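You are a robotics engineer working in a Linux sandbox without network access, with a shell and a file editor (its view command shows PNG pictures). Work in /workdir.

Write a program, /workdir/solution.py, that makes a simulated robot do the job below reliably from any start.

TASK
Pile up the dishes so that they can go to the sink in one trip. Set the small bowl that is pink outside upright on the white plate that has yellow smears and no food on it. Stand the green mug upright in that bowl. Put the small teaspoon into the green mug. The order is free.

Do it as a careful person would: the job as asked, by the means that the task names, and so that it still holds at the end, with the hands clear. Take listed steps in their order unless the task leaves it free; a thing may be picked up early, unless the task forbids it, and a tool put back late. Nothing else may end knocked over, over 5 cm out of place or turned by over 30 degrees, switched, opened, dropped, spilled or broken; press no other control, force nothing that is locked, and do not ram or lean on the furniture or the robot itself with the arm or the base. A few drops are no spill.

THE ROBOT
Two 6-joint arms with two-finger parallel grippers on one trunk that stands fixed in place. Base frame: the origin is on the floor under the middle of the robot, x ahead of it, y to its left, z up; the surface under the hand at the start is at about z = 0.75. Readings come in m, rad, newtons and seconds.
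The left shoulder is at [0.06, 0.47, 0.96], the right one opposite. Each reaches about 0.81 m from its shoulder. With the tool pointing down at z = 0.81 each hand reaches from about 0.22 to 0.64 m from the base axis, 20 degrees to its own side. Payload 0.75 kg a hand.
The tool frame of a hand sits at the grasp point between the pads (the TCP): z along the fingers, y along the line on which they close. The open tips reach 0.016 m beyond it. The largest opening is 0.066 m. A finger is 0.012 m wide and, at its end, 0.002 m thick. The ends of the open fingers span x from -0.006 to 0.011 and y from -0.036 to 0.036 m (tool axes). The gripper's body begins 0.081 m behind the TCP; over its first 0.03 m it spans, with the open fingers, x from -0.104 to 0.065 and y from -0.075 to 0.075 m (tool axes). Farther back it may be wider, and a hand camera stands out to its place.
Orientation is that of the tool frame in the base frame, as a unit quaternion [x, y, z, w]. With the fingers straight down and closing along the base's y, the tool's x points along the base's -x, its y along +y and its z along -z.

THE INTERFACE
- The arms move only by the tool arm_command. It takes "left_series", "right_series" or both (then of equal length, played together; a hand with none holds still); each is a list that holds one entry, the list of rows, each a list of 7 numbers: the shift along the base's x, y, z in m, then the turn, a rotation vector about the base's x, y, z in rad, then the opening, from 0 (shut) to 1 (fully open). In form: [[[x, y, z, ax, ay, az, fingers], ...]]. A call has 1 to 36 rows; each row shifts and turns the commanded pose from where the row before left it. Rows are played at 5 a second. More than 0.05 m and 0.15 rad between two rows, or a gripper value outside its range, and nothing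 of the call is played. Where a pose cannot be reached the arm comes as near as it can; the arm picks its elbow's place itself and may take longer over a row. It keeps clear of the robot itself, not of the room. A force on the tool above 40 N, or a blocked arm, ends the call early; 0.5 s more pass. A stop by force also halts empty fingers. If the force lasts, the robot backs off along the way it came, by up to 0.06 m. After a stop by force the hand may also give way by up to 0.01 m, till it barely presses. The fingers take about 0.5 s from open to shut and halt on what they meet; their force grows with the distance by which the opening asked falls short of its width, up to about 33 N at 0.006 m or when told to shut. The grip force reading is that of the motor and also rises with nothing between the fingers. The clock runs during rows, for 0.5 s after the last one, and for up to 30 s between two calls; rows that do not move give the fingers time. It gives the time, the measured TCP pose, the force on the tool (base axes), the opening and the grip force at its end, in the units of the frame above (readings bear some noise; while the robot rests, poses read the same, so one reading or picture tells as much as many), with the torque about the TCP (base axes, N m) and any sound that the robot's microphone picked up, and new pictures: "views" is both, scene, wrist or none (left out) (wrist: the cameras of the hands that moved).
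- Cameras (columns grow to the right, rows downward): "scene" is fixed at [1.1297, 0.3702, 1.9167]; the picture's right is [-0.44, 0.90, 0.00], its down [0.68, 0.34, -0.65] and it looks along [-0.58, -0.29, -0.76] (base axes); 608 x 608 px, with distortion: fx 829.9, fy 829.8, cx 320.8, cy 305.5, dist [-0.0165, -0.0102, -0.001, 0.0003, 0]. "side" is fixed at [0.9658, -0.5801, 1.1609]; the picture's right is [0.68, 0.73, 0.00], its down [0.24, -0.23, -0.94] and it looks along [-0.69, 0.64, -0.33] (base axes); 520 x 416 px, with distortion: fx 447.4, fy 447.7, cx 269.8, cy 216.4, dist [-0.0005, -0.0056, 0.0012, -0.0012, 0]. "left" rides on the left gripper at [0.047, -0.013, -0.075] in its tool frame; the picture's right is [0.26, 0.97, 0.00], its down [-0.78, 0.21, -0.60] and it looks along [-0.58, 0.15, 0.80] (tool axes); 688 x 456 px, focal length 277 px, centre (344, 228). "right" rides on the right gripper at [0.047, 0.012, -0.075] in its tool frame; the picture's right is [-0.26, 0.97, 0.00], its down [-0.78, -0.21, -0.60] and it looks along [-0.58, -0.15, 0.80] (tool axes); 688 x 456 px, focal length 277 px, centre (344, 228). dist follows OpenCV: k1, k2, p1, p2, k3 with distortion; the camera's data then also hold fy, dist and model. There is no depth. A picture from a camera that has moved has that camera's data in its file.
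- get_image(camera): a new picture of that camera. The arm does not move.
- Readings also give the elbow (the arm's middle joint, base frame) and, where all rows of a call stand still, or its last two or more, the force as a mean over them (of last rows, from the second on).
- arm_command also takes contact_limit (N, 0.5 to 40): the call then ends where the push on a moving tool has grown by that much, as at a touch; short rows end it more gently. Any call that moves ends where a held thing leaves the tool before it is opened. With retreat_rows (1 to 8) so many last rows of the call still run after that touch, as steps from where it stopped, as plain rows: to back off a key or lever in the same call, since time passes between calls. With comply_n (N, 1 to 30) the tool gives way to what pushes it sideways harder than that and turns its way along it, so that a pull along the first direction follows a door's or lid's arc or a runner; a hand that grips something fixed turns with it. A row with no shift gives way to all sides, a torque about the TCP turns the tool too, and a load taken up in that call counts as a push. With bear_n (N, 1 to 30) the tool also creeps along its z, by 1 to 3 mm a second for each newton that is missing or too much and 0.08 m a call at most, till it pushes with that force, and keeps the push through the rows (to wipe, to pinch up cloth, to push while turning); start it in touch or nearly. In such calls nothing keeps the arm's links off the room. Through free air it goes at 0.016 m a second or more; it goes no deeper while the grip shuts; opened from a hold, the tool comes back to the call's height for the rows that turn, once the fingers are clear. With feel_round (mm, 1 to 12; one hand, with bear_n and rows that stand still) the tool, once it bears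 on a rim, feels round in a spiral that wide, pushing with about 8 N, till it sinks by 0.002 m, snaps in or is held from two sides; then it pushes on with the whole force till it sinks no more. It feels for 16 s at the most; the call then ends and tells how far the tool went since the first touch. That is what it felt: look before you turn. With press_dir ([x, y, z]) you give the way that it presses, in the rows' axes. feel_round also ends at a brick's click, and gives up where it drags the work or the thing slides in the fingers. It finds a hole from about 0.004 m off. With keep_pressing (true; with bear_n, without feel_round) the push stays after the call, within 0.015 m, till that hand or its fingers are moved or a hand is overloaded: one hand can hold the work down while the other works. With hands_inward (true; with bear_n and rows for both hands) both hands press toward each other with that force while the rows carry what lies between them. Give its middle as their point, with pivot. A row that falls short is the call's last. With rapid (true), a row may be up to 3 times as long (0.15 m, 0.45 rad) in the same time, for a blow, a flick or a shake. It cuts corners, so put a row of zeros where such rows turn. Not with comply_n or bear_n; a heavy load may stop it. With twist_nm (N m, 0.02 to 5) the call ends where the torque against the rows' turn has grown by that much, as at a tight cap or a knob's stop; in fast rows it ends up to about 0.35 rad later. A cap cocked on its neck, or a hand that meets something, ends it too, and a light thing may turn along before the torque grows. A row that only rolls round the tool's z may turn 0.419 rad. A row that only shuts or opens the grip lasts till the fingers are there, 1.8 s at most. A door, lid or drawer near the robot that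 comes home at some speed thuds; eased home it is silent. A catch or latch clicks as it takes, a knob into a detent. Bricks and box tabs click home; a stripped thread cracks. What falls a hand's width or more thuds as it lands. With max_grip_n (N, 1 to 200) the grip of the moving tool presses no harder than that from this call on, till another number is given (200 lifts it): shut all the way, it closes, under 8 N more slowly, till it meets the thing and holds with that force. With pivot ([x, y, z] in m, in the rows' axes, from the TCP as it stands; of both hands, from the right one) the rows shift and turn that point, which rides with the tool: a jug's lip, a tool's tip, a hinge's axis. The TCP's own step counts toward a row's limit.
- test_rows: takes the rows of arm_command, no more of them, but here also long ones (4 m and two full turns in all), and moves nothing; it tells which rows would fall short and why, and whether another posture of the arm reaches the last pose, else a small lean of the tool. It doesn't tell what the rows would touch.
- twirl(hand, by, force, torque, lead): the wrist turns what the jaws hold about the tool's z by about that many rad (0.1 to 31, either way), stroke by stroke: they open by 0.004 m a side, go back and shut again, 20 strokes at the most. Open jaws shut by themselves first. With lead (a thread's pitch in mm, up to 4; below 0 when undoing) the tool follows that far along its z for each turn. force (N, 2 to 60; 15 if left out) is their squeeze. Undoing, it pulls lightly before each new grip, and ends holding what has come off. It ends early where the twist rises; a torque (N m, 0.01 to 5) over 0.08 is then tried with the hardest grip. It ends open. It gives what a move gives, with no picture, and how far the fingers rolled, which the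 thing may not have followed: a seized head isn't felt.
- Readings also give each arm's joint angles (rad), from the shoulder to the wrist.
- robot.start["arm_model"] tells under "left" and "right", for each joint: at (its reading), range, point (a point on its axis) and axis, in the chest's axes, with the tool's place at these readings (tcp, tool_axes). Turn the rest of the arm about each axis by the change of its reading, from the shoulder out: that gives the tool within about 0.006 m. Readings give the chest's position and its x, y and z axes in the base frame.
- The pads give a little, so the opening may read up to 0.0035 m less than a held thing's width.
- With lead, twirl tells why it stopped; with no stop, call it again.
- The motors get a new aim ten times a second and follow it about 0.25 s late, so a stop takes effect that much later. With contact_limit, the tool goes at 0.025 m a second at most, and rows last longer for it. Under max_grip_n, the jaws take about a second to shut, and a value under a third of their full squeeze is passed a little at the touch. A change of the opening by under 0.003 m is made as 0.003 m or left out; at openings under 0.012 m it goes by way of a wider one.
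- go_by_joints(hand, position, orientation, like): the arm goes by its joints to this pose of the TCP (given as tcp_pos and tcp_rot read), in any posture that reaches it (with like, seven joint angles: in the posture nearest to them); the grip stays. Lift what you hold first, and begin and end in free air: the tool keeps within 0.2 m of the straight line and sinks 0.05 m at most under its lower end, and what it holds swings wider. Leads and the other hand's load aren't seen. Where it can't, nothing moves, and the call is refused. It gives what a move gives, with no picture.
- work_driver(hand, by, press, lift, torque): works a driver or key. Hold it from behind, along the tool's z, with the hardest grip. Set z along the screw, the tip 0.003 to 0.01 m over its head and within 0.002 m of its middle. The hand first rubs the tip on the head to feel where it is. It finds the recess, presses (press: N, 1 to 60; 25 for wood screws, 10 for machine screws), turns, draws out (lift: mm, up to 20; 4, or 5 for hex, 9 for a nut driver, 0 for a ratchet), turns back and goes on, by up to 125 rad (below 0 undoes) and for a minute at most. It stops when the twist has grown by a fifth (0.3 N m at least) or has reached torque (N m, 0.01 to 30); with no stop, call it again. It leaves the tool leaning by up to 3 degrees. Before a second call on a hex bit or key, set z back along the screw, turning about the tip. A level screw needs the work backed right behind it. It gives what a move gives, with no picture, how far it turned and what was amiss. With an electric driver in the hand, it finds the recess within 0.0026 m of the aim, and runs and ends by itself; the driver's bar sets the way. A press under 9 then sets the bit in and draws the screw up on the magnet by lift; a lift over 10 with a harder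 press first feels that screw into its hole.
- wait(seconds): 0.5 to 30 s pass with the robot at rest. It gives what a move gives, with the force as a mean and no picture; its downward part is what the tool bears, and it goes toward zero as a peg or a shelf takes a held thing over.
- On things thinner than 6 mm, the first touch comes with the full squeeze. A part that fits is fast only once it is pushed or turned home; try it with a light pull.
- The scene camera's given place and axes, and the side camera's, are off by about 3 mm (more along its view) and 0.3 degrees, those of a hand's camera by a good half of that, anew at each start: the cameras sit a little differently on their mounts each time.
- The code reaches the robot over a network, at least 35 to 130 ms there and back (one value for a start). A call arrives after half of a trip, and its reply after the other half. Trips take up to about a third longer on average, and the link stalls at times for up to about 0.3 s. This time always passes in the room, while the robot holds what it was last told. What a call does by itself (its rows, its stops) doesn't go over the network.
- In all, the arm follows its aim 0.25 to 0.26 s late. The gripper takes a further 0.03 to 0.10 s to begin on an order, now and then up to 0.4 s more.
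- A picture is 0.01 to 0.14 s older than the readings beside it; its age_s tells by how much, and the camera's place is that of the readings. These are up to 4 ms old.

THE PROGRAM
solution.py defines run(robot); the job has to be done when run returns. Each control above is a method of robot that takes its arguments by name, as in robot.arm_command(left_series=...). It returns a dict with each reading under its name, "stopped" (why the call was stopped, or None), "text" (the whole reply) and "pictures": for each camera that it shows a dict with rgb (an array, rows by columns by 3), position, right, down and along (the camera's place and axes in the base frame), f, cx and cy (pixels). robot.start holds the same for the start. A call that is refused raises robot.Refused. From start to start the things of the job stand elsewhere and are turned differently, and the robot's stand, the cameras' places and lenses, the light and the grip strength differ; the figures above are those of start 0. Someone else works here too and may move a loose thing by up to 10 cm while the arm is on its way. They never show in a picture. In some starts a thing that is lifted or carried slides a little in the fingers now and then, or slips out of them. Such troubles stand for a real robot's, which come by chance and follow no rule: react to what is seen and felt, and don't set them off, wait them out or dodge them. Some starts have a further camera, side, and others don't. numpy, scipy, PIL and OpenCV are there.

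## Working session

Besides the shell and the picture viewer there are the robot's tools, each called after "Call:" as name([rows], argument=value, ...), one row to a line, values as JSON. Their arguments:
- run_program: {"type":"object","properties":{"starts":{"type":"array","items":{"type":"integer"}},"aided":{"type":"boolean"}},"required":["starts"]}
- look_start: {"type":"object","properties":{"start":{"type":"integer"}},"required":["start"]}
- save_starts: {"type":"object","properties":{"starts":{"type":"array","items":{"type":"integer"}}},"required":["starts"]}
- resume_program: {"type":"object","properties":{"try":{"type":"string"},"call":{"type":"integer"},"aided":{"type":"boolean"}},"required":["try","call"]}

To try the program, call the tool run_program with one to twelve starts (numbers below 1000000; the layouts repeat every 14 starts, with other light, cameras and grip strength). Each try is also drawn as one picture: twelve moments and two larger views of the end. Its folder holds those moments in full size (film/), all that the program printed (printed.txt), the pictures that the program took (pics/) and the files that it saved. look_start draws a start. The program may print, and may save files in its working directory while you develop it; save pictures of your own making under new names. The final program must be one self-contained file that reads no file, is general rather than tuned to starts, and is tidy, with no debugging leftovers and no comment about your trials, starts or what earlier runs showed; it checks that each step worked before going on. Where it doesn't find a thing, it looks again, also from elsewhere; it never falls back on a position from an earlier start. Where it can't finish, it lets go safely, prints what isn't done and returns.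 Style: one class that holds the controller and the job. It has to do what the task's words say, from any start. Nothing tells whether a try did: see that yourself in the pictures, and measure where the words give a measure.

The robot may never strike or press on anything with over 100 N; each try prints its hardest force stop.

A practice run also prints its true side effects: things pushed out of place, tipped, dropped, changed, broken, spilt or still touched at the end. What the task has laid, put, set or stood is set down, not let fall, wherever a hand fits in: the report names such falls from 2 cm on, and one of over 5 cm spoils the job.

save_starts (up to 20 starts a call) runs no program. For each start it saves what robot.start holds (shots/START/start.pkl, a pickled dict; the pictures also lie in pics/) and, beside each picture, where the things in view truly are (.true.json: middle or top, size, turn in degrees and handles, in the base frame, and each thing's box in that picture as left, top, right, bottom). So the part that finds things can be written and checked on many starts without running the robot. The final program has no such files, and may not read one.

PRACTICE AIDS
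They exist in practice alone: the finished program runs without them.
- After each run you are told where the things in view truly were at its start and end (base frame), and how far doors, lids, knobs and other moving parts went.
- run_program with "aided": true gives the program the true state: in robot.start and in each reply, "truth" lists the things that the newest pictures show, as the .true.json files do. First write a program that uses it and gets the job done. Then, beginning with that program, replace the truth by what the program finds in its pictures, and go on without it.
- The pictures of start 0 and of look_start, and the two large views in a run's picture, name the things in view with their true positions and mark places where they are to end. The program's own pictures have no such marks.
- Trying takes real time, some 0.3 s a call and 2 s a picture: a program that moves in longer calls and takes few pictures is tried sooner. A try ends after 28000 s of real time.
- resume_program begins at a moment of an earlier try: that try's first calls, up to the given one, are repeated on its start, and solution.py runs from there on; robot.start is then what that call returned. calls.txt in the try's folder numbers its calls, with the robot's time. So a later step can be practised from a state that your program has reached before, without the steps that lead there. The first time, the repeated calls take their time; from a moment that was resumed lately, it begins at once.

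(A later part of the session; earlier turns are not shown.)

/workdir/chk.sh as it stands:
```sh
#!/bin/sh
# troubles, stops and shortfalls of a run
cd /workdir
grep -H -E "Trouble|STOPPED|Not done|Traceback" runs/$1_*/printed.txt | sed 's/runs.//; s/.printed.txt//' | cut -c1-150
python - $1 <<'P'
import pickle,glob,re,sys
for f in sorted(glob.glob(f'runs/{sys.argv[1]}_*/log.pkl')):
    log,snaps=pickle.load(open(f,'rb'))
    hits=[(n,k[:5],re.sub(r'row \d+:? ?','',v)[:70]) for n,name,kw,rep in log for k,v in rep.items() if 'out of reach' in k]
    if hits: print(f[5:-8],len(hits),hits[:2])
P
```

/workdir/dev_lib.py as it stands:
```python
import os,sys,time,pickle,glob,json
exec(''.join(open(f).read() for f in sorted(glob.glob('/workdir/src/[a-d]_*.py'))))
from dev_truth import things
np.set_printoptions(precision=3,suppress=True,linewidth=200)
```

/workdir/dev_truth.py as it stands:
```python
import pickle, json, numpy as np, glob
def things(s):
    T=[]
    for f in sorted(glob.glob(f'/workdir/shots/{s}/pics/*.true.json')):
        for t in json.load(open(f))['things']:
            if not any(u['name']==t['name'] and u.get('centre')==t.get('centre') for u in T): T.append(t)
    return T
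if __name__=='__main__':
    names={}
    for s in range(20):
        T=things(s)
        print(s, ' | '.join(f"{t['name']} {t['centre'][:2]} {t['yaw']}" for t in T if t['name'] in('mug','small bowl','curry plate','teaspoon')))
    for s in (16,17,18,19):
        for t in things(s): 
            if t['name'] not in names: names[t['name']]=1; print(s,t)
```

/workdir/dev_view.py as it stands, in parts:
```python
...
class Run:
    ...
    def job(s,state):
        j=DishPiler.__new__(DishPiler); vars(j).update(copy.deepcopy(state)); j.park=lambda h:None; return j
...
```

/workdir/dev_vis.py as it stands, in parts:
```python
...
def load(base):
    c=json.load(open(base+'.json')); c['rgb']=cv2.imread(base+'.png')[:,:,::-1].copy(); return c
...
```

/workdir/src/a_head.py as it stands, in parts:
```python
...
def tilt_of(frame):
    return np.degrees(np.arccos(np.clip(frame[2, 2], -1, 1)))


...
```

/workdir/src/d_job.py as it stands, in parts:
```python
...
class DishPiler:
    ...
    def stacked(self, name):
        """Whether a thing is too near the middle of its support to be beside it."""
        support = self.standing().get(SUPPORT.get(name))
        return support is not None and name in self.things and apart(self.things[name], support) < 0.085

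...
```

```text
                                                                                                                                                                                                                                                                                                                                                                                                                                                                                                                                                                                                                                                                                                                                                                                                                                                                                                                                                                                                                                                                                                                                                                                                                                                                                                                                                                                                                                                                                                                                                                                                                                                                                                                                                                                                                                                                                                                                                                                                                                                                                                                                                                                                                                                                                                                                                                                                                                                                               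                                           
TILTS {'b': 0, 'p': 0, 'm': 4, 's': 69}
END calls 157 clock 246.2 cpu 20

start 225: the program ran to its end; ended at 165 s after 114 calls; force stops 0; side effects: none; picture: runs/046_start225/film.png
truly, at the start (base frame, m): small bowl middle [0.316, 0.138, 0.781], turned -136.0 degrees; curry plate middle [0.348, -0.159, 0.764], turned -64.0 degrees; mug middle [0.606, -0.073, 0.797], turned -130.0 degrees; teaspoon middle [0.613, -0.237, 0.757], turned -27.0 degrees; toothpick holder middle [0.279, -0.361, 0.764], turned -46.0 degrees; holder cap middle [0.254, -0.384, 0.764], turned -49.0 degrees; tumbler middle [0.53, 0.295, 0.796], turned -90.0 degrees; bread crumb middle [0.61, 0.15, 0.752], turned -90.0 degrees; bread crumb middle [0.617, 0.161, 0.752], turned 10.0 degrees; jug lid middle [0.482, -0.602, 0.97], turned 28.0 degrees; chicken scrap middle [0.63, -0.432, 0.765], turned -117.0 degrees; mug middle [0.665, 0.275, 0.797], turned 110.0 degrees; chicken bone middle [0.645, -0.439, 0.766], turned -142.0 degrees
truly, at the end (base frame, m): small bowl middle [0.344, -0.148, 0.786], turned -142.0 degrees; curry plate middle [0.348, -0.159, 0.764], turned -64.0 degrees; mug middle [0.341, -0.155, 0.821], turned -103.0 degrees; teaspoon middle [0.342, -0.128, 0.841], turned -33.0 degrees; jug lid middle [0.482, -0.602, 0.97], turned 28.0 degrees; holder cap middle [0.254, -0.384, 0.764], turned -49.0 degrees; toothpick holder middle [0.279, -0.361, 0.764], turned -46.0 degrees; water jug middle [0.46, -0.614, 0.859], turned 28.0 degrees; yoghurt plate middle [0.296, -0.705, 0.764], turned -15.0 degrees; jug lid middle [0.551, -0.77, 0.997], turned 2.0 degrees
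                                                                                                                                                                                                                                                                                                                                                                                                                                                                                                                                                                                                                                                                                                                                                                                                                                                                                                                                                                                                                                                                                                                                                                                                                                                                                                                                                                                                                                                                                                                                                                                                                                                                                                                                                                                                                                                                                                                                                                                                                                                                                                                                                                                                                                                                                                                                                                                                                                                                                                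                          
TILTS {'b': 0, 'p': 0, 'm': 5, 's': 62}
END calls 114 clock 164.6 cpu 15

start 226: the program ran to its end; ended at 282 s after 193 calls; force stops 0; side effects: none; picture: runs/046_start226/film.png
truly, at the start (base frame, m): small bowl middle [0.35, 0.037, 0.781], turned 40.0 degrees; curry plate middle [0.296, -0.202, 0.764], turned 100.0 degrees; mug middle [0.467, 0.056, 0.797], turned 86.0 degrees; teaspoon middle [0.617, -0.111, 0.757], turned -156.0 degrees; toothpick holder middle [0.229, -0.361, 0.764], turned -46.0 degrees; holder cap middle [0.204, -0.384, 0.764], turned -49.0 degrees; tumbler middle [0.48, 0.295, 0.796], turned -90.0 degrees; chicken scrap middle [0.58, -0.432, 0.765], turned -117.0 degrees; jug lid middle [0.432, -0.602, 0.97], turned 28.0 degrees; chicken bone middle [0.595, -0.439, 0.766], turned -142.0 degrees; chicken scrap middle [0.601, -0.459, 0.767], turned -70.0 degrees; flatbread piece middle [0.615, -0.442, 0.758]; chicken scrap middle [0.622, -0.445, 0.765], turned -105.0 degrees
truly, at the end (base frame, m): small bowl middle [0.299, -0.194, 0.786], turned 70.0 degrees; curry plate middle [0.296, -0.202, 0.764], turned 100.0 degrees; mug middle [0.299, -0.183, 0.82], turned 91.0 degrees; teaspoon middle [0.307, -0.223, 0.84], turned 154.0 degrees; jug lid middle [0.432, -0.602, 0.97], turned 28.0 degrees; water jug middle [0.41, -0.614, 0.859], turned 28.0 degrees; holder cap middle [0.204, -0.384, 0.764], turned -49.0 degrees; toothpick holder middle [0.229, -0.361, 0.764], turned -46.0 degrees; jug lid middle [0.501, -0.77, 0.997], turned 2.0 degrees; yoghurt plate middle [0.246, -0.705, 0.764], turned -15.0 degrees; tumbler middle [0.48, 0.295, 0.796], turned -90.0 degrees
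                                                                                                                                                                                                                                                                                                                                                                                                                                                                                                                                                                                                                                                                                                                                                                                                                                                                                                                                                                                                                                                                                                                                                                                                                                                                                                                                                                                                                                                                                                                                                                                                                                                                                                                                                                                                                                                                                                                                                                                                                                                                                                                                                                                                                                                                                                                                                                                                                                                                                                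                          
TILTS {'b': 0, 'p': 0, 'm': 7, 's': 99}
END calls 193 clock 282.0 cpu 23

start 227: the program ran to its end; ended at 233 s after 149 calls; force stops 0; side effects: none; picture: runs/046_start227/film.png
truly, at the start (base frame, m): small bowl middle [0.277, 0.179, 0.781], turned -153.0 degrees; curry plate middle [0.366, -0.136, 0.764], turned 12.0 degrees; mug middle [0.504, 0.168, 0.797], turned 166.0 degrees; teaspoon middle [0.636, -0.207, 0.757], turned -174.0 degrees; tumbler middle [0.53, 0.345, 0.796], turned -90.0 degrees; toothpick holder middle [0.279, -0.311, 0.764], turned -46.0 degrees; mug middle [0.665, 0.325, 0.797], turned 110.0 degrees; holder cap middle [0.254, -0.334, 0.764], turned -49.0 degrees
truly, at the end (base frame, m): small bowl middle [0.368, -0.144, 0.786], turned -120.0 degrees; curry plate middle [0.366, -0.136, 0.764], turned 12.0 degrees; mug middle [0.373, -0.137, 0.821], turned 62.0 degrees; teaspoon middle [0.385, -0.152, 0.848], turned -172.0 degrees; jug lid middle [0.482, -0.552, 0.97], turned 28.0 degrees; water jug middle [0.46, -0.564, 0.859], turned 28.0 degrees; holder cap middle [0.254, -0.334, 0.764], turned -49.0 degrees; toothpick holder middle [0.279, -0.311, 0.764], turned -46.0 degrees; yoghurt plate middle [0.296, -0.655, 0.764], turned -15.0 degrees; jug lid middle [0.551, -0.72, 0.997], turned 2.0 degrees; tumbler middle [0.53, 0.345, 0.796], turned -90.0 degrees
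                                                                                                                                                                                                                                                                                                                                                                                                                                                                                                                                                                                                                                                                                                                                                                                                                                                                                                                                                                                                                                                                                                                                                                                                                                                                                                                                                                                                                                                                                                                                                                                                                                                                                                                                                                                                                                                                                                                                                                                                                                                                                                                                                                                                                                                                                                                                                                                                                                                                                                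                          
TILTS {'b': 0, 'p': 0, 'm': 8, 's': 75}
END calls 149 clock 232.9 cpu 19

start 228: the program ran to its end; ended at 229 s after 158 calls; force stops 0; side effects: none; picture: runs/046_start228/film.png
truly, at the start (base frame, m): small bowl middle [0.412, 0.218, 0.781], turned 51.0 degrees; curry plate middle [0.35, -0.026, 0.764], turned 2.0 degrees; mug middle [0.589, 0.112, 0.797], turned -91.0 degrees; teaspoon middle [0.541, -0.087, 0.757], turned -175.0 degrees; toothpick holder middle [0.279, -0.261, 0.764], turned -46.0 degrees; tumbler middle [0.53, 0.395, 0.796], turned -90.0 degrees; holder cap middle [0.254, -0.284, 0.764], turned -49.0 degrees; mug middle [0.665, 0.375, 0.797], turned 110.0 degrees
truly, at the end (base frame, m): small bowl middle [0.349, -0.033, 0.786], turned 30.0 degrees; curry plate middle [0.35, -0.026, 0.764], turned 2.0 degrees; mug middle [0.342, -0.042, 0.82], turned -120.0 degrees; teaspoon middle [0.363, -0.02, 0.835], turned 165.0 degrees; jug lid middle [0.482, -0.502, 0.97], turned 28.0 degrees; water jug middle [0.46, -0.514, 0.859], turned 28.0 degrees; yoghurt plate middle [0.296, -0.605, 0.764], turned -15.0 degrees; jug lid middle [0.551, -0.67, 0.997], turned 2.0 degrees; holder cap middle [0.254, -0.284, 0.764], turned -49.0 degrees; toothpick holder middle [0.279, -0.261, 0.764], turned -46.0 degrees; tumbler middle [0.53, 0.395, 0.796], turned -90.0 degrees; water jug middle [0.529, -0.671, 0.869], turned 2.0 degrees
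                                                                                                                                                                                                                                                                                                                                                                                                                                                                                                                                                                                                                                                                                                                                                                                                                                                                                                                                                                                                                                                                                                                                                                                                                                                                                                                                                                                                                                                                                                                                                                                                                                                                                                                                                                                                                                                                                                                                                                                                                                                                                                                                                                                                                                                                                                                                                                                                                                                                                                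                         
TILTS {'b': 0, 'p': 0, 'm': 13, 's': 85}
END calls 158 clock 229.3 cpu 20

start 229: the program ran to its end; ended at 194 s after 125 calls; force stops 0; side effects: none; picture: runs/046_start229/film.png
truly, at the start (base frame, m): small bowl middle [0.389, 0.251, 0.781], turned 11.0 degrees; curry plate middle [0.382, -0.108, 0.764], turned -100.0 degrees; mug middle [0.454, 0.084, 0.797], turned -3.0 degrees; teaspoon middle [0.619, -0.108, 0.757], turned 7.0 degrees; tumbler middle [0.53, 0.345, 0.796], turned -90.0 degrees; toothpick holder middle [0.279, -0.311, 0.764], turned -46.0 degrees; mug middle [0.665, 0.325, 0.797], turned 110.0 degrees; holder cap middle [0.255, -0.334, 0.764], turned -49.0 degrees
truly, at the end (base frame, m): small bowl middle [0.386, -0.111, 0.786], turned -80.0 degrees; curry plate middle [0.382, -0.108, 0.764], turned -100.0 degrees; mug middle [0.395, -0.111, 0.821], turned 5.0 degrees; teaspoon middle [0.362, -0.094, 0.845], turned -33.0 degrees; jug lid middle [0.482, -0.552, 0.97], turned 28.0 degrees; water jug middle [0.46, -0.564, 0.859], turned 28.0 degrees; holder cap middle [0.255, -0.334, 0.764], turned -49.0 degrees; toothpick holder middle [0.279, -0.311, 0.764], turned -46.0 degrees; yoghurt plate middle [0.296, -0.655, 0.764], turned -15.0 degrees; jug lid middle [0.551, -0.72, 0.997], turned 2.0 degrees; tumbler middle [0.53, 0.345, 0.796], turned -90.0 degrees; water jug middle [0.529, -0.721, 0.869], turned 2.0 degrees
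                                                                                                                                                                                                                                                                                                                                                                                                                                                                                                                                                                                                                                                                                                                                                                                                                                                                                                                                                                                                                                                                                                                                                                                                                                                                                                                                                                                                                                                                                                                                                                                                                                                                                                                                                                                                                                                                                                                                                                                                                                                                                                                                                                                                                                                                                                                                                                                                                                                                                                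                         
TILTS {'b': 0, 'p': 0, 'm': 3, 's': 100}
END calls 125 clock 194.1 cpu 16

start 230: the program ran to its end; ended at 216 s after 151 calls; force stops 0; side effects: none; picture: runs/046_start230/film.png
truly, at the start (base frame, m): small bowl middle [0.33, 0.241, 0.781], turned 34.0 degrees; curry plate middle [0.288, -0.006, 0.764], turned -61.0 degrees; mug middle [0.659, 0.148, 0.797], turned 59.0 degrees; teaspoon middle [0.577, -0.072, 0.757], turned -107.0 degrees; toothpick holder middle [0.279, -0.211, 0.764], turned -46.0 degrees; holder cap middle [0.254, -0.234, 0.764], turned -49.0 degrees; jug lid middle [0.482, -0.452, 0.97], turned 28.0 degrees; chicken scrap middle [0.63, -0.282, 0.765], turned -117.0 degrees
truly, at the end (base frame, m): small bowl middle [0.29, -0.009, 0.786], turned 20.0 degrees; curry plate middle [0.288, -0.006, 0.764], turned -61.0 degrees; mug middle [0.298, -0.011, 0.821], turned -13.0 degrees; teaspoon middle [0.271, 0.006, 0.841], turned -69.0 degrees; jug lid middle [0.482, -0.452, 0.97], turned 28.0 degrees; water jug middle [0.46, -0.464, 0.859], turned 28.0 degrees; jug lid middle [0.551, -0.62, 0.997], turned 2.0 degrees; yoghurt plate middle [0.296, -0.555, 0.764], turned -15.0 degrees; water jug middle [0.529, -0.621, 0.869], turned 2.0 degrees; holder cap middle [0.254, -0.234, 0.764], turned -49.0 degrees; tumbler middle [0.53, 0.445, 0.796], turned -90.0 degrees; toothpick holder middle [0.279, -0.211, 0.764], turned -46.0 degrees
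                                                                                                                                                                                                                                                                                                                                                                                                                                                                                                                                                                                                                                                                                                                                                                                                                                                                                                                                                                                                                                                                                                                                                                                                                                                                                                                                                                                                                                                                                                                                                                                                                                                                                                                                                                                                                                                                                                                                                                                                                                                                                                                                                                                                                                                                                                                                                                                                                                                                                                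                          
TILTS {'b': 0, 'p': 0, 'm': 1, 's': 62}
END calls 151 clock 216.4 cpu 19

start 231: the program ran to its end; ended at 169 s after 113 calls; force stops 0; side effects: none; picture: runs/046_start231/film.png
truly, at the start (base frame, m): small bowl middle [0.257, 0.155, 0.781], turned 170.0 degrees; curry plate middle [0.286, -0.118, 0.764], turned -103.0 degrees; mug middle [0.519, 0.141, 0.797], turned 76.0 degrees; teaspoon middle [0.576, -0.16, 0.757], turned -46.0 degrees; toothpick holder middle [0.279, -0.311, 0.764], turned -46.0 degrees; holder cap middle [0.255, -0.334, 0.764], turned -49.0 degrees
truly, at the end (base frame, m): small bowl middle [0.287, -0.125, 0.786], turned 160.0 degrees; curry plate middle [0.286, -0.118, 0.764], turned -103.0 degrees; mug middle [0.291, -0.116, 0.821], turned 48.0 degrees; teaspoon middle [0.253, -0.118, 0.837], turned -12.0 degrees; jug lid middle [0.482, -0.552, 0.97], turned 28.0 degrees; water jug middle [0.46, -0.564, 0.859], turned 28.0 degrees; holder cap middle [0.255, -0.334, 0.764], turned -49.0 degrees; toothpick holder middle [0.279, -0.311, 0.764], turned -46.0 degrees; yoghurt plate middle [0.296, -0.655, 0.764], turned -15.0 degrees; jug lid middle [0.551, -0.72, 0.997], turned 2.0 degrees; tumbler middle [0.53, 0.345, 0.796], turned -90.0 degrees
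                                                                                                                                                                                                                                                                                                                                                                                                                                                                                                                                                                                                                                                                                                                                                                                                                                                                                                                                                                                                                                                                                                                                                                                                                                                                                                                                                                                                                                                                                                                                                                                                                                                                                                                                                                                                                                                                                                                                                                                                                                                                                                                                                                                                                                                                                                                                                                                                                                                                                                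                        
TILTS {'b': 0, 'p': 0, 'm': 15, 's': 131}
END calls 113 clock 169.1 cpu 16

start 232: the program ran to its end; ended at 253 s after 168 calls; force stops 1, the hardest at 40 N; side effects: none; picture: runs/046_start232/film.png
truly, at the start (base frame, m): small bowl middle [0.278, 0.146, 0.781], turned 94.0 degrees; curry plate middle [0.34, -0.224, 0.764], turned -120.0 degrees; mug middle [0.648, -0.099, 0.797], turned -139.0 degrees; teaspoon middle [0.621, -0.366, 0.757], turned -176.0 degrees; toothpick holder middle [0.279, -0.411, 0.764], turned -46.0 degrees; holder cap middle [0.255, -0.434, 0.764], turned -49.0 degrees; tumbler middle [0.53, 0.245, 0.796], turned -90.0 degrees
truly, at the end (base frame, m): small bowl middle [0.341, -0.218, 0.786], turned 80.0 degrees; curry plate middle [0.34, -0.224, 0.764], turned -120.0 degrees; mug middle [0.342, -0.225, 0.821], turned -80.0 degrees; teaspoon middle [0.321, -0.204, 0.844], turned -49.0 degrees; jug lid middle [0.482, -0.652, 0.97], turned 28.0 degrees; holder cap middle [0.255, -0.434, 0.764], turned -49.0 degrees; toothpick holder middle [0.279, -0.411, 0.764], turned -46.0 degrees; water jug middle [0.46, -0.664, 0.859], turned 28.0 degrees; yoghurt plate middle [0.296, -0.755, 0.764], turned -15.0 degrees
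                                                                                                                                                                                                                                                                                                                                                                                                                                                                                                                                                                                                                                                                                                                                                                                                                                                                                                                                                                                                                                                                                                                                                                                                                                                                                                                                                                                                                                                                                                                                                                                                                                                                                                                                                                                                                                                                                                                                                                                                                                                                                                                                                                                                                                                                                                                                                                                                                                                                                                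                          
TILTS {'b': 0, 'p': 0, 'm': 5, 's': 68}
END calls 168 clock 253.2 cpu 20

start 233: the program ran to its end; ended at 194 s after 123 calls; force stops 0; side effects: none; picture: runs/046_start233/film.png
truly, at the start (base frame, m): small bowl middle [0.328, 0.2, 0.781], turned -44.0 degrees; curry plate middle [0.303, -0.177, 0.764], turned -85.0 degrees; mug middle [0.566, 0.007, 0.797], turned 92.0 degrees; teaspoon middle [0.56, -0.215, 0.757], turned 66.0 degrees; tumbler middle [0.53, 0.295, 0.796], turned -90.0 degrees; toothpick holder middle [0.279, -0.361, 0.764], turned -46.0 degrees; holder cap middle [0.254, -0.384, 0.764], turned -49.0 degrees; bread crumb middle [0.61, 0.15, 0.752], turned -90.0 degrees; bread crumb middle [0.617, 0.161, 0.752], turned 10.0 degrees; mug middle [0.665, 0.275, 0.797], turned 110.0 degrees
truly, at the end (base frame, m): small bowl middle [0.303, -0.18, 0.786], turned 56.0 degrees; curry plate middle [0.303, -0.177, 0.764], turned -85.0 degrees; mug middle [0.299, -0.171, 0.821], turned 118.0 degrees; teaspoon middle [0.316, -0.194, 0.839], turned 156.0 degrees; jug lid middle [0.482, -0.602, 0.97], turned 28.0 degrees; holder cap middle [0.254, -0.384, 0.764], turned -49.0 degrees; toothpick holder middle [0.279, -0.361, 0.764], turned -46.0 degrees; water jug middle [0.46, -0.614, 0.859], turned 28.0 degrees; yoghurt plate middle [0.296, -0.705, 0.764], turned -15.0 degrees; jug lid middle [0.551, -0.77, 0.997], turned 2.0 degrees
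                                                                                                                                                                                                                                                                                                                                                                                                                                                                                                                                                                                                                                                                                                                                                                                                                                                                                                                                                                                                                                                                                                                                                                                                                                                                                                                                                                                                                                                                                                                                                                                                                                                                                                                                                                                                                                                                                                                                                                                                                                                                                                                                                                                                                                                                                                                                                                                                                                                                                                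                         
TILTS {'b': 0, 'p': 0, 'm': 5, 's': 101}
END calls 123 clock 194.0 cpu 16
```

```bash
cd /workdir; ./chk.sh 046
```

```text
046_start224:Trouble: the bowl is not where it was
046_start226:145 STOPPED stopped in row 9 (right hand): the held thing left the tool; the comma
046_start226:Trouble: the right arm was stopped: stopped in row 9 (right hand): the held thing left the tool; the commanded pose is now the measured o
046_start232:141 STOPPED stopped in row 3 (right hand): the force on the tool passed its limit 
```

```bash
cd /workdir && cat > dev_v4.py <<'E'
from dev_lib import *
# true tilt of the mug through a run, at each change
for tag in sys.argv[1:]:
    log,snaps=pickle.load(open(glob.glob(f'runs/{tag}*')[0]+'/log.pkl','rb')); prev=None; out=[]
    for n,name,kw,rep in log:
        T=rep.get('truth'); T=(T['things'] if isinstance(T,dict) else T) or []
        for t in T:
            if t['name']=='mug' and not(abs(t['yaw']-110)<.3 and t['centre'][0]>0.6) and t['tilt']!=prev: out.append(f"{n}:{t['tilt']}"); prev=t['tilt']
    print(tag,' '.join(out))
E
python dev_v4.py 046_start228 046_start231; for s in 228 231; do grep -v '^ *$' runs/046_start$s/printed.txt | grep -E "SURVEY|land|PLAN|UNDONE|m\*" | tail -12| cut -c1-190; grep -v '^ *$' runs/046_start$s/printed.txt | tail -12 | head -6 | cut -c1-150; echo; done
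```

```text
046_start228 0:0 50:2 51:3 57:2 60:3 61:2 64:3 68:4 70:11 150:13
046_start231 0:0 49:3 50:4 54:3 64:4 65:5 106:15
73 96s SURVEY m (0.362 -0.024 0.774 t10)[1 1 0 T11] b (0.352 -0.028 0.755 t0)[2 2 0 T0] p (0.353 -0.026 0.750 t0)[3 0 -0 T0] s (0.543 -0.085 0.750 t0)[2 2 0 T0]
UNDONE ['spoon']
PLAN spoon right 5.23 relay elbow 0.94 tilt 27 27 along -33 skew 0
85 land [21.1 16.1  9.8  6.2  3.9  4.   3.9  4.1]
103 land [11.7  8.   3.4 -1.1]
107 140s SURVEY m (0.364 -0.022 0.774 t10)[2 2 -0 T11] b (0.352 -0.028 0.755 t0)[2 2 0 T0] p (0.353 -0.026 0.750 t0)[3 0 -0 T0] s (0.526 -0.207 0.750 t0)[3 1 0 T5]
UNDONE ['spoon']
PLAN spoon right 1.76 direct elbow 1.05 tilt 0 72 along -33 skew 0
129 land [17.6 13.8  8.3  6.   3.8  3.6  3.7]
149 land [ 3.2  0.1 -0.8]
154 217s SURVEY m (0.351 -0.032 0.773 t10)[2 1 3 T13] b (0.350 -0.033 0.755 t0)[1 0 0 T0] p (0.353 -0.026 0.750 t0)[3 0 -0 T0]
UNDONE []
135 184s look r S:bmp W: e[2, -3, -1] r[1.3, 0.1, -0.1] g0.0015 s* (0.526 -0.202 0.775 t4)[-3 0 -5 T83]
136 SLIDE spoon [-4.  9. 13.] g0.0015 T96 z0.995
140 194s look r S:bmp W: e[9, -9, 8] r[-0.8, -2.1, 0.3] g0.0015 s* (0.385 -0.029 0.997 t74)[1 -0 2 T96]
141 SLIDE spoon [-2. -8. -8.] g0.0015 T97 z0.957
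143 196s look r S:bmp W: e[11, -11, 7] r[-0.8, -2.0, 0.5] g0.0015 s* (0.379 -0.023 0.957 t72)[3 -2 2 T97]
146 200s look r S:bmp W: e[11, -11, 7] r[-0.8, -2.0, 0.5] g0.0015 s* (0.376 -0.020 0.870 t72)[1 -2 1 T98]

PLAN mug left 1.70 direct elbow 1.43 tilt 30 30 
53 73s look l S:bmp W:m e[-7, 6, -13] r[2.5, -0.5, -2.3] g0.0075 m* (0.507 0.131 0.774 t3)[-6 12 1 T4]
57 81s look l S:bmp W:mp e[-5, 5, -14] r[3.5, -1.6, -2.5] g0.0075 m* (0.278 -0.128 0.844 t0)[-7 9 -0 T3]
60 84s look l S:bmp W:bmp e[-5, 6, -13] r[3.5, -0.7, -2.1] g0.0075 m* (0.275 -0.124 0.795 t1)[-7 10 1 T3]
66 land [9.8 7.1 2.6 1.4 1.2 1. ]
70 101s SURVEY m (0.272 -0.125 0.773 t2)[-11 12 -2 T5] b (0.282 -0.117 0.755 t0)[-5 8 0 T0] p (0.282 -0.111 0.750 t0)[-4 7 0 T0] s (0.577 -0.155 0.750 t0)[1 5 0 T0]
UNDONE ['spoon']
PLAN spoon right 2.43 direct elbow 1.00 tilt 36 72 along -33 skew 15
84 land [18.6 14.7 12.9 10.1  9.7  9.6  9.6]
105 land [ 2.7 -0.6]
109 160s SURVEY m (0.279 -0.126 0.775 t10)[-8 11 1 T15] b (0.282 -0.117 0.755 t0)[-5 8 0 T0] p (0.282 -0.111 0.750 t0)[-4 7 0 T0]
UNDONE []
90 130s look r S:bmp W: e[2, 6, -7] r[1.3, 1.6, -0.3] g0.0069 s* (0.586 -0.136 0.772 t3)[-2 14 -3 T170]
91 SLIDE spoon [2. 7. 8.] g0.0069 T116 z0.990
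94 139s look r S:bmp W:p e[0, 7, 8] r[1.7, 2.7, -0.3] g0.0069 s* (0.253 -0.123 0.995 t73)[0 5 10 T115]
97 141s look r S:bmp W:bmp e[-9, 10, 5] r[1.2, 0.7, -1.4] g0.0069 s* (0.248 -0.121 0.956 t70)[-8 8 10 T117]
100 143s look r S:bmp W:bmp e[-10, 10, 5] r[1.1, 0.3, -1.7] g0.0069 s* (0.258 -0.124 0.956 t71)[-8 8 9 T115]
103 148s look r S:bmp W:bmp e[-6, 10, 5] r[1.3, 0.6, -2.3] g0.0069 s* (0.263 -0.126 0.871 t72)[-5 6 9 T115]
```

```bash
cd /workdir && cat > dev_v5.py <<'E'
from dev_view import *
# estimated against true tilt of the seated mug
rows=[]
for d in sorted(glob.glob('runs/*/log.pkl')):
    tag=d.split('/')[1]
    if tag[:3] not in sys.argv[1:]: continue
    try: R=Run(tag)
    except Exception: continue
    L=[]
    for snap in R.looks:
        kind,hand,n,before,after,truth=snap
        j=R.job(after)
        if 'mug' in j.things and j.stacked('mug') and not (j.held and j.held.name=='mug') and 'mug' in truth:
            L.append((kind[0],n,tilt_of(j.things['mug']),truth['mug']['tilt'],j.spoon_put))
    if L: rows.append((tag,L))
F=np.array([[L[0][2],L[0][3],L[-1][2],L[-1][3]] for t,L in rows])
print(len(F),'true first',np.bincount(F[:,1].astype(int)),'\ntrue last',np.bincount(F[:,3].astype(int)))
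for t,L in rows:
    if max(max(x[2],x[3]) for x in L)>=9: print(t,' '.join('%s%d:%.0f/%d%s'%(k,n,e,tr,'s'*sp) for k,n,e,tr,sp in L))
for k in 'sl':
    E=np.array([(x[2],x[3]) for t,L in rows for x in L if x[0]==k and x[4]]); print(k,len(E),'err mean %.1f sd %.1f'%((E[:,0]-E[:,1]).mean(),(E[:,0]-E[:,1]).std()))
E
python dev_v5.py 025 028 030 040 044 045 046
```

```text
69 true first [ 1  3  5 15  9 11 12  5  5  1  0  2] 
true last [ 1  3  6 11 10 11  7  7  8  1  1  0  0  2  0  1]
025_start102 s73:12/11 l75:12/11 l78:11/11 l82:11/11 l85:12/11 l88:12/11 l94:12/11 s117:4/1 l134:4/1 l137:4/1 l140:4/1 s155:1/1 l157:0/1 l176:3/1 s184:3/1 l200:3/1 l204:3/1 l209:3/1 s218:4/1 l220:4/1 l239:4/1 l243:4/1 l246:4/1 l249:4/1 s259:3/2s l261:3/2s
025_start95 s68:2/2 l70:2/2 l88:3/2 l92:3/2 l96:3/2 l99:3/2 s108:10/8s l110:9/8s
025_start96 s70:4/6 l72:4/6 l93:4/6 l97:4/6 l100:4/6 l104:4/6 s112:10/10s l114:5/10s l117:4/10
025_start98 s71:5/6 l90:5/6 l94:5/6 l97:5/6 s108:4/6 l110:3/6 l127:4/6 l131:4/6 l135:3/6 l138:3/6 s150:17/12s l152:14/12s l155:14/12s l159:15/12s l162:15/12s l166:12/12s s189:6/2s l191:6/2s
028_start114 s72:5/8 l95:5/8 l99:5/8 l102:3/8 s111:6/8 l113:6/8 l132:6/8 l135:6/8 l139:5/8 l142:6/8 s149:12/13s l151:10/13s
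028_start118 s70:10/4 l87:10/4 l92:12/4 l95:12/4 s105:10/4 l107:10/4 l110:6/4 l114:7/4 l130:7/4 l133:7/4 l137:7/4 l140:7/4 s147:8/4s l149:8/4s
030_start121 s385:10/6 l387:5/6 l390:8/6 l407:8/6 l411:9/6 l414:8/6 l417:8/6 s424:8/6s l426:6/6s
030_start125 s73:8/9 s91:8/9 l108:8/9 l112:8/9 l116:8/9 s125:9/9 l127:9/9 l145:9/9 l148:9/9 l152:9/9 l155:9/9 s162:10/9s l164:9/9s
044_start105 s64:6/6 l66:6/6 l82:5/6 l87:5/6 l90:5/6 l93:10/9 s100:5/8s l102:5/8s
044_start133 s70:6/8 l72:5/8 l91:6/8 l96:6/8 l99:6/8 l102:10/8 s109:6/8s l111:6/8s
046_start227 s69:7/8 l85:6/8 l88:7/8 l91:7/8 s101:4/8 l103:4/8 l122:10/8 l126:7/8 l129:7/8 l135:8/8 s144:8/8s l146:5/8s
046_start228 s72:10/11 l89:10/11 l93:10/11 l97:10/11 s106:10/11 l108:10/11 l111:8/11 l115:11/11 l133:10/11 l138:10/11 l141:10/11 l144:8/11 s153:10/13s l155:8/13s
046_start231 s69:2/5 l71:2/5 l88:3/5 l92:3/5 l95:3/5 l98:2/5 l101:1/5 s108:10/15s l110:10/15s
046_start232 s73:5/5 l103:9/5 l107:8/5 l110:8/5 s123:4/5 l125:5/5 l143:5/5 l148:5/5 l152:5/5 l155:4/5 s163:9/5s l165:3/5s
s 70 err mean -0.1 sd 2.4
l 74 err mean -0.6 sd 2.4
```

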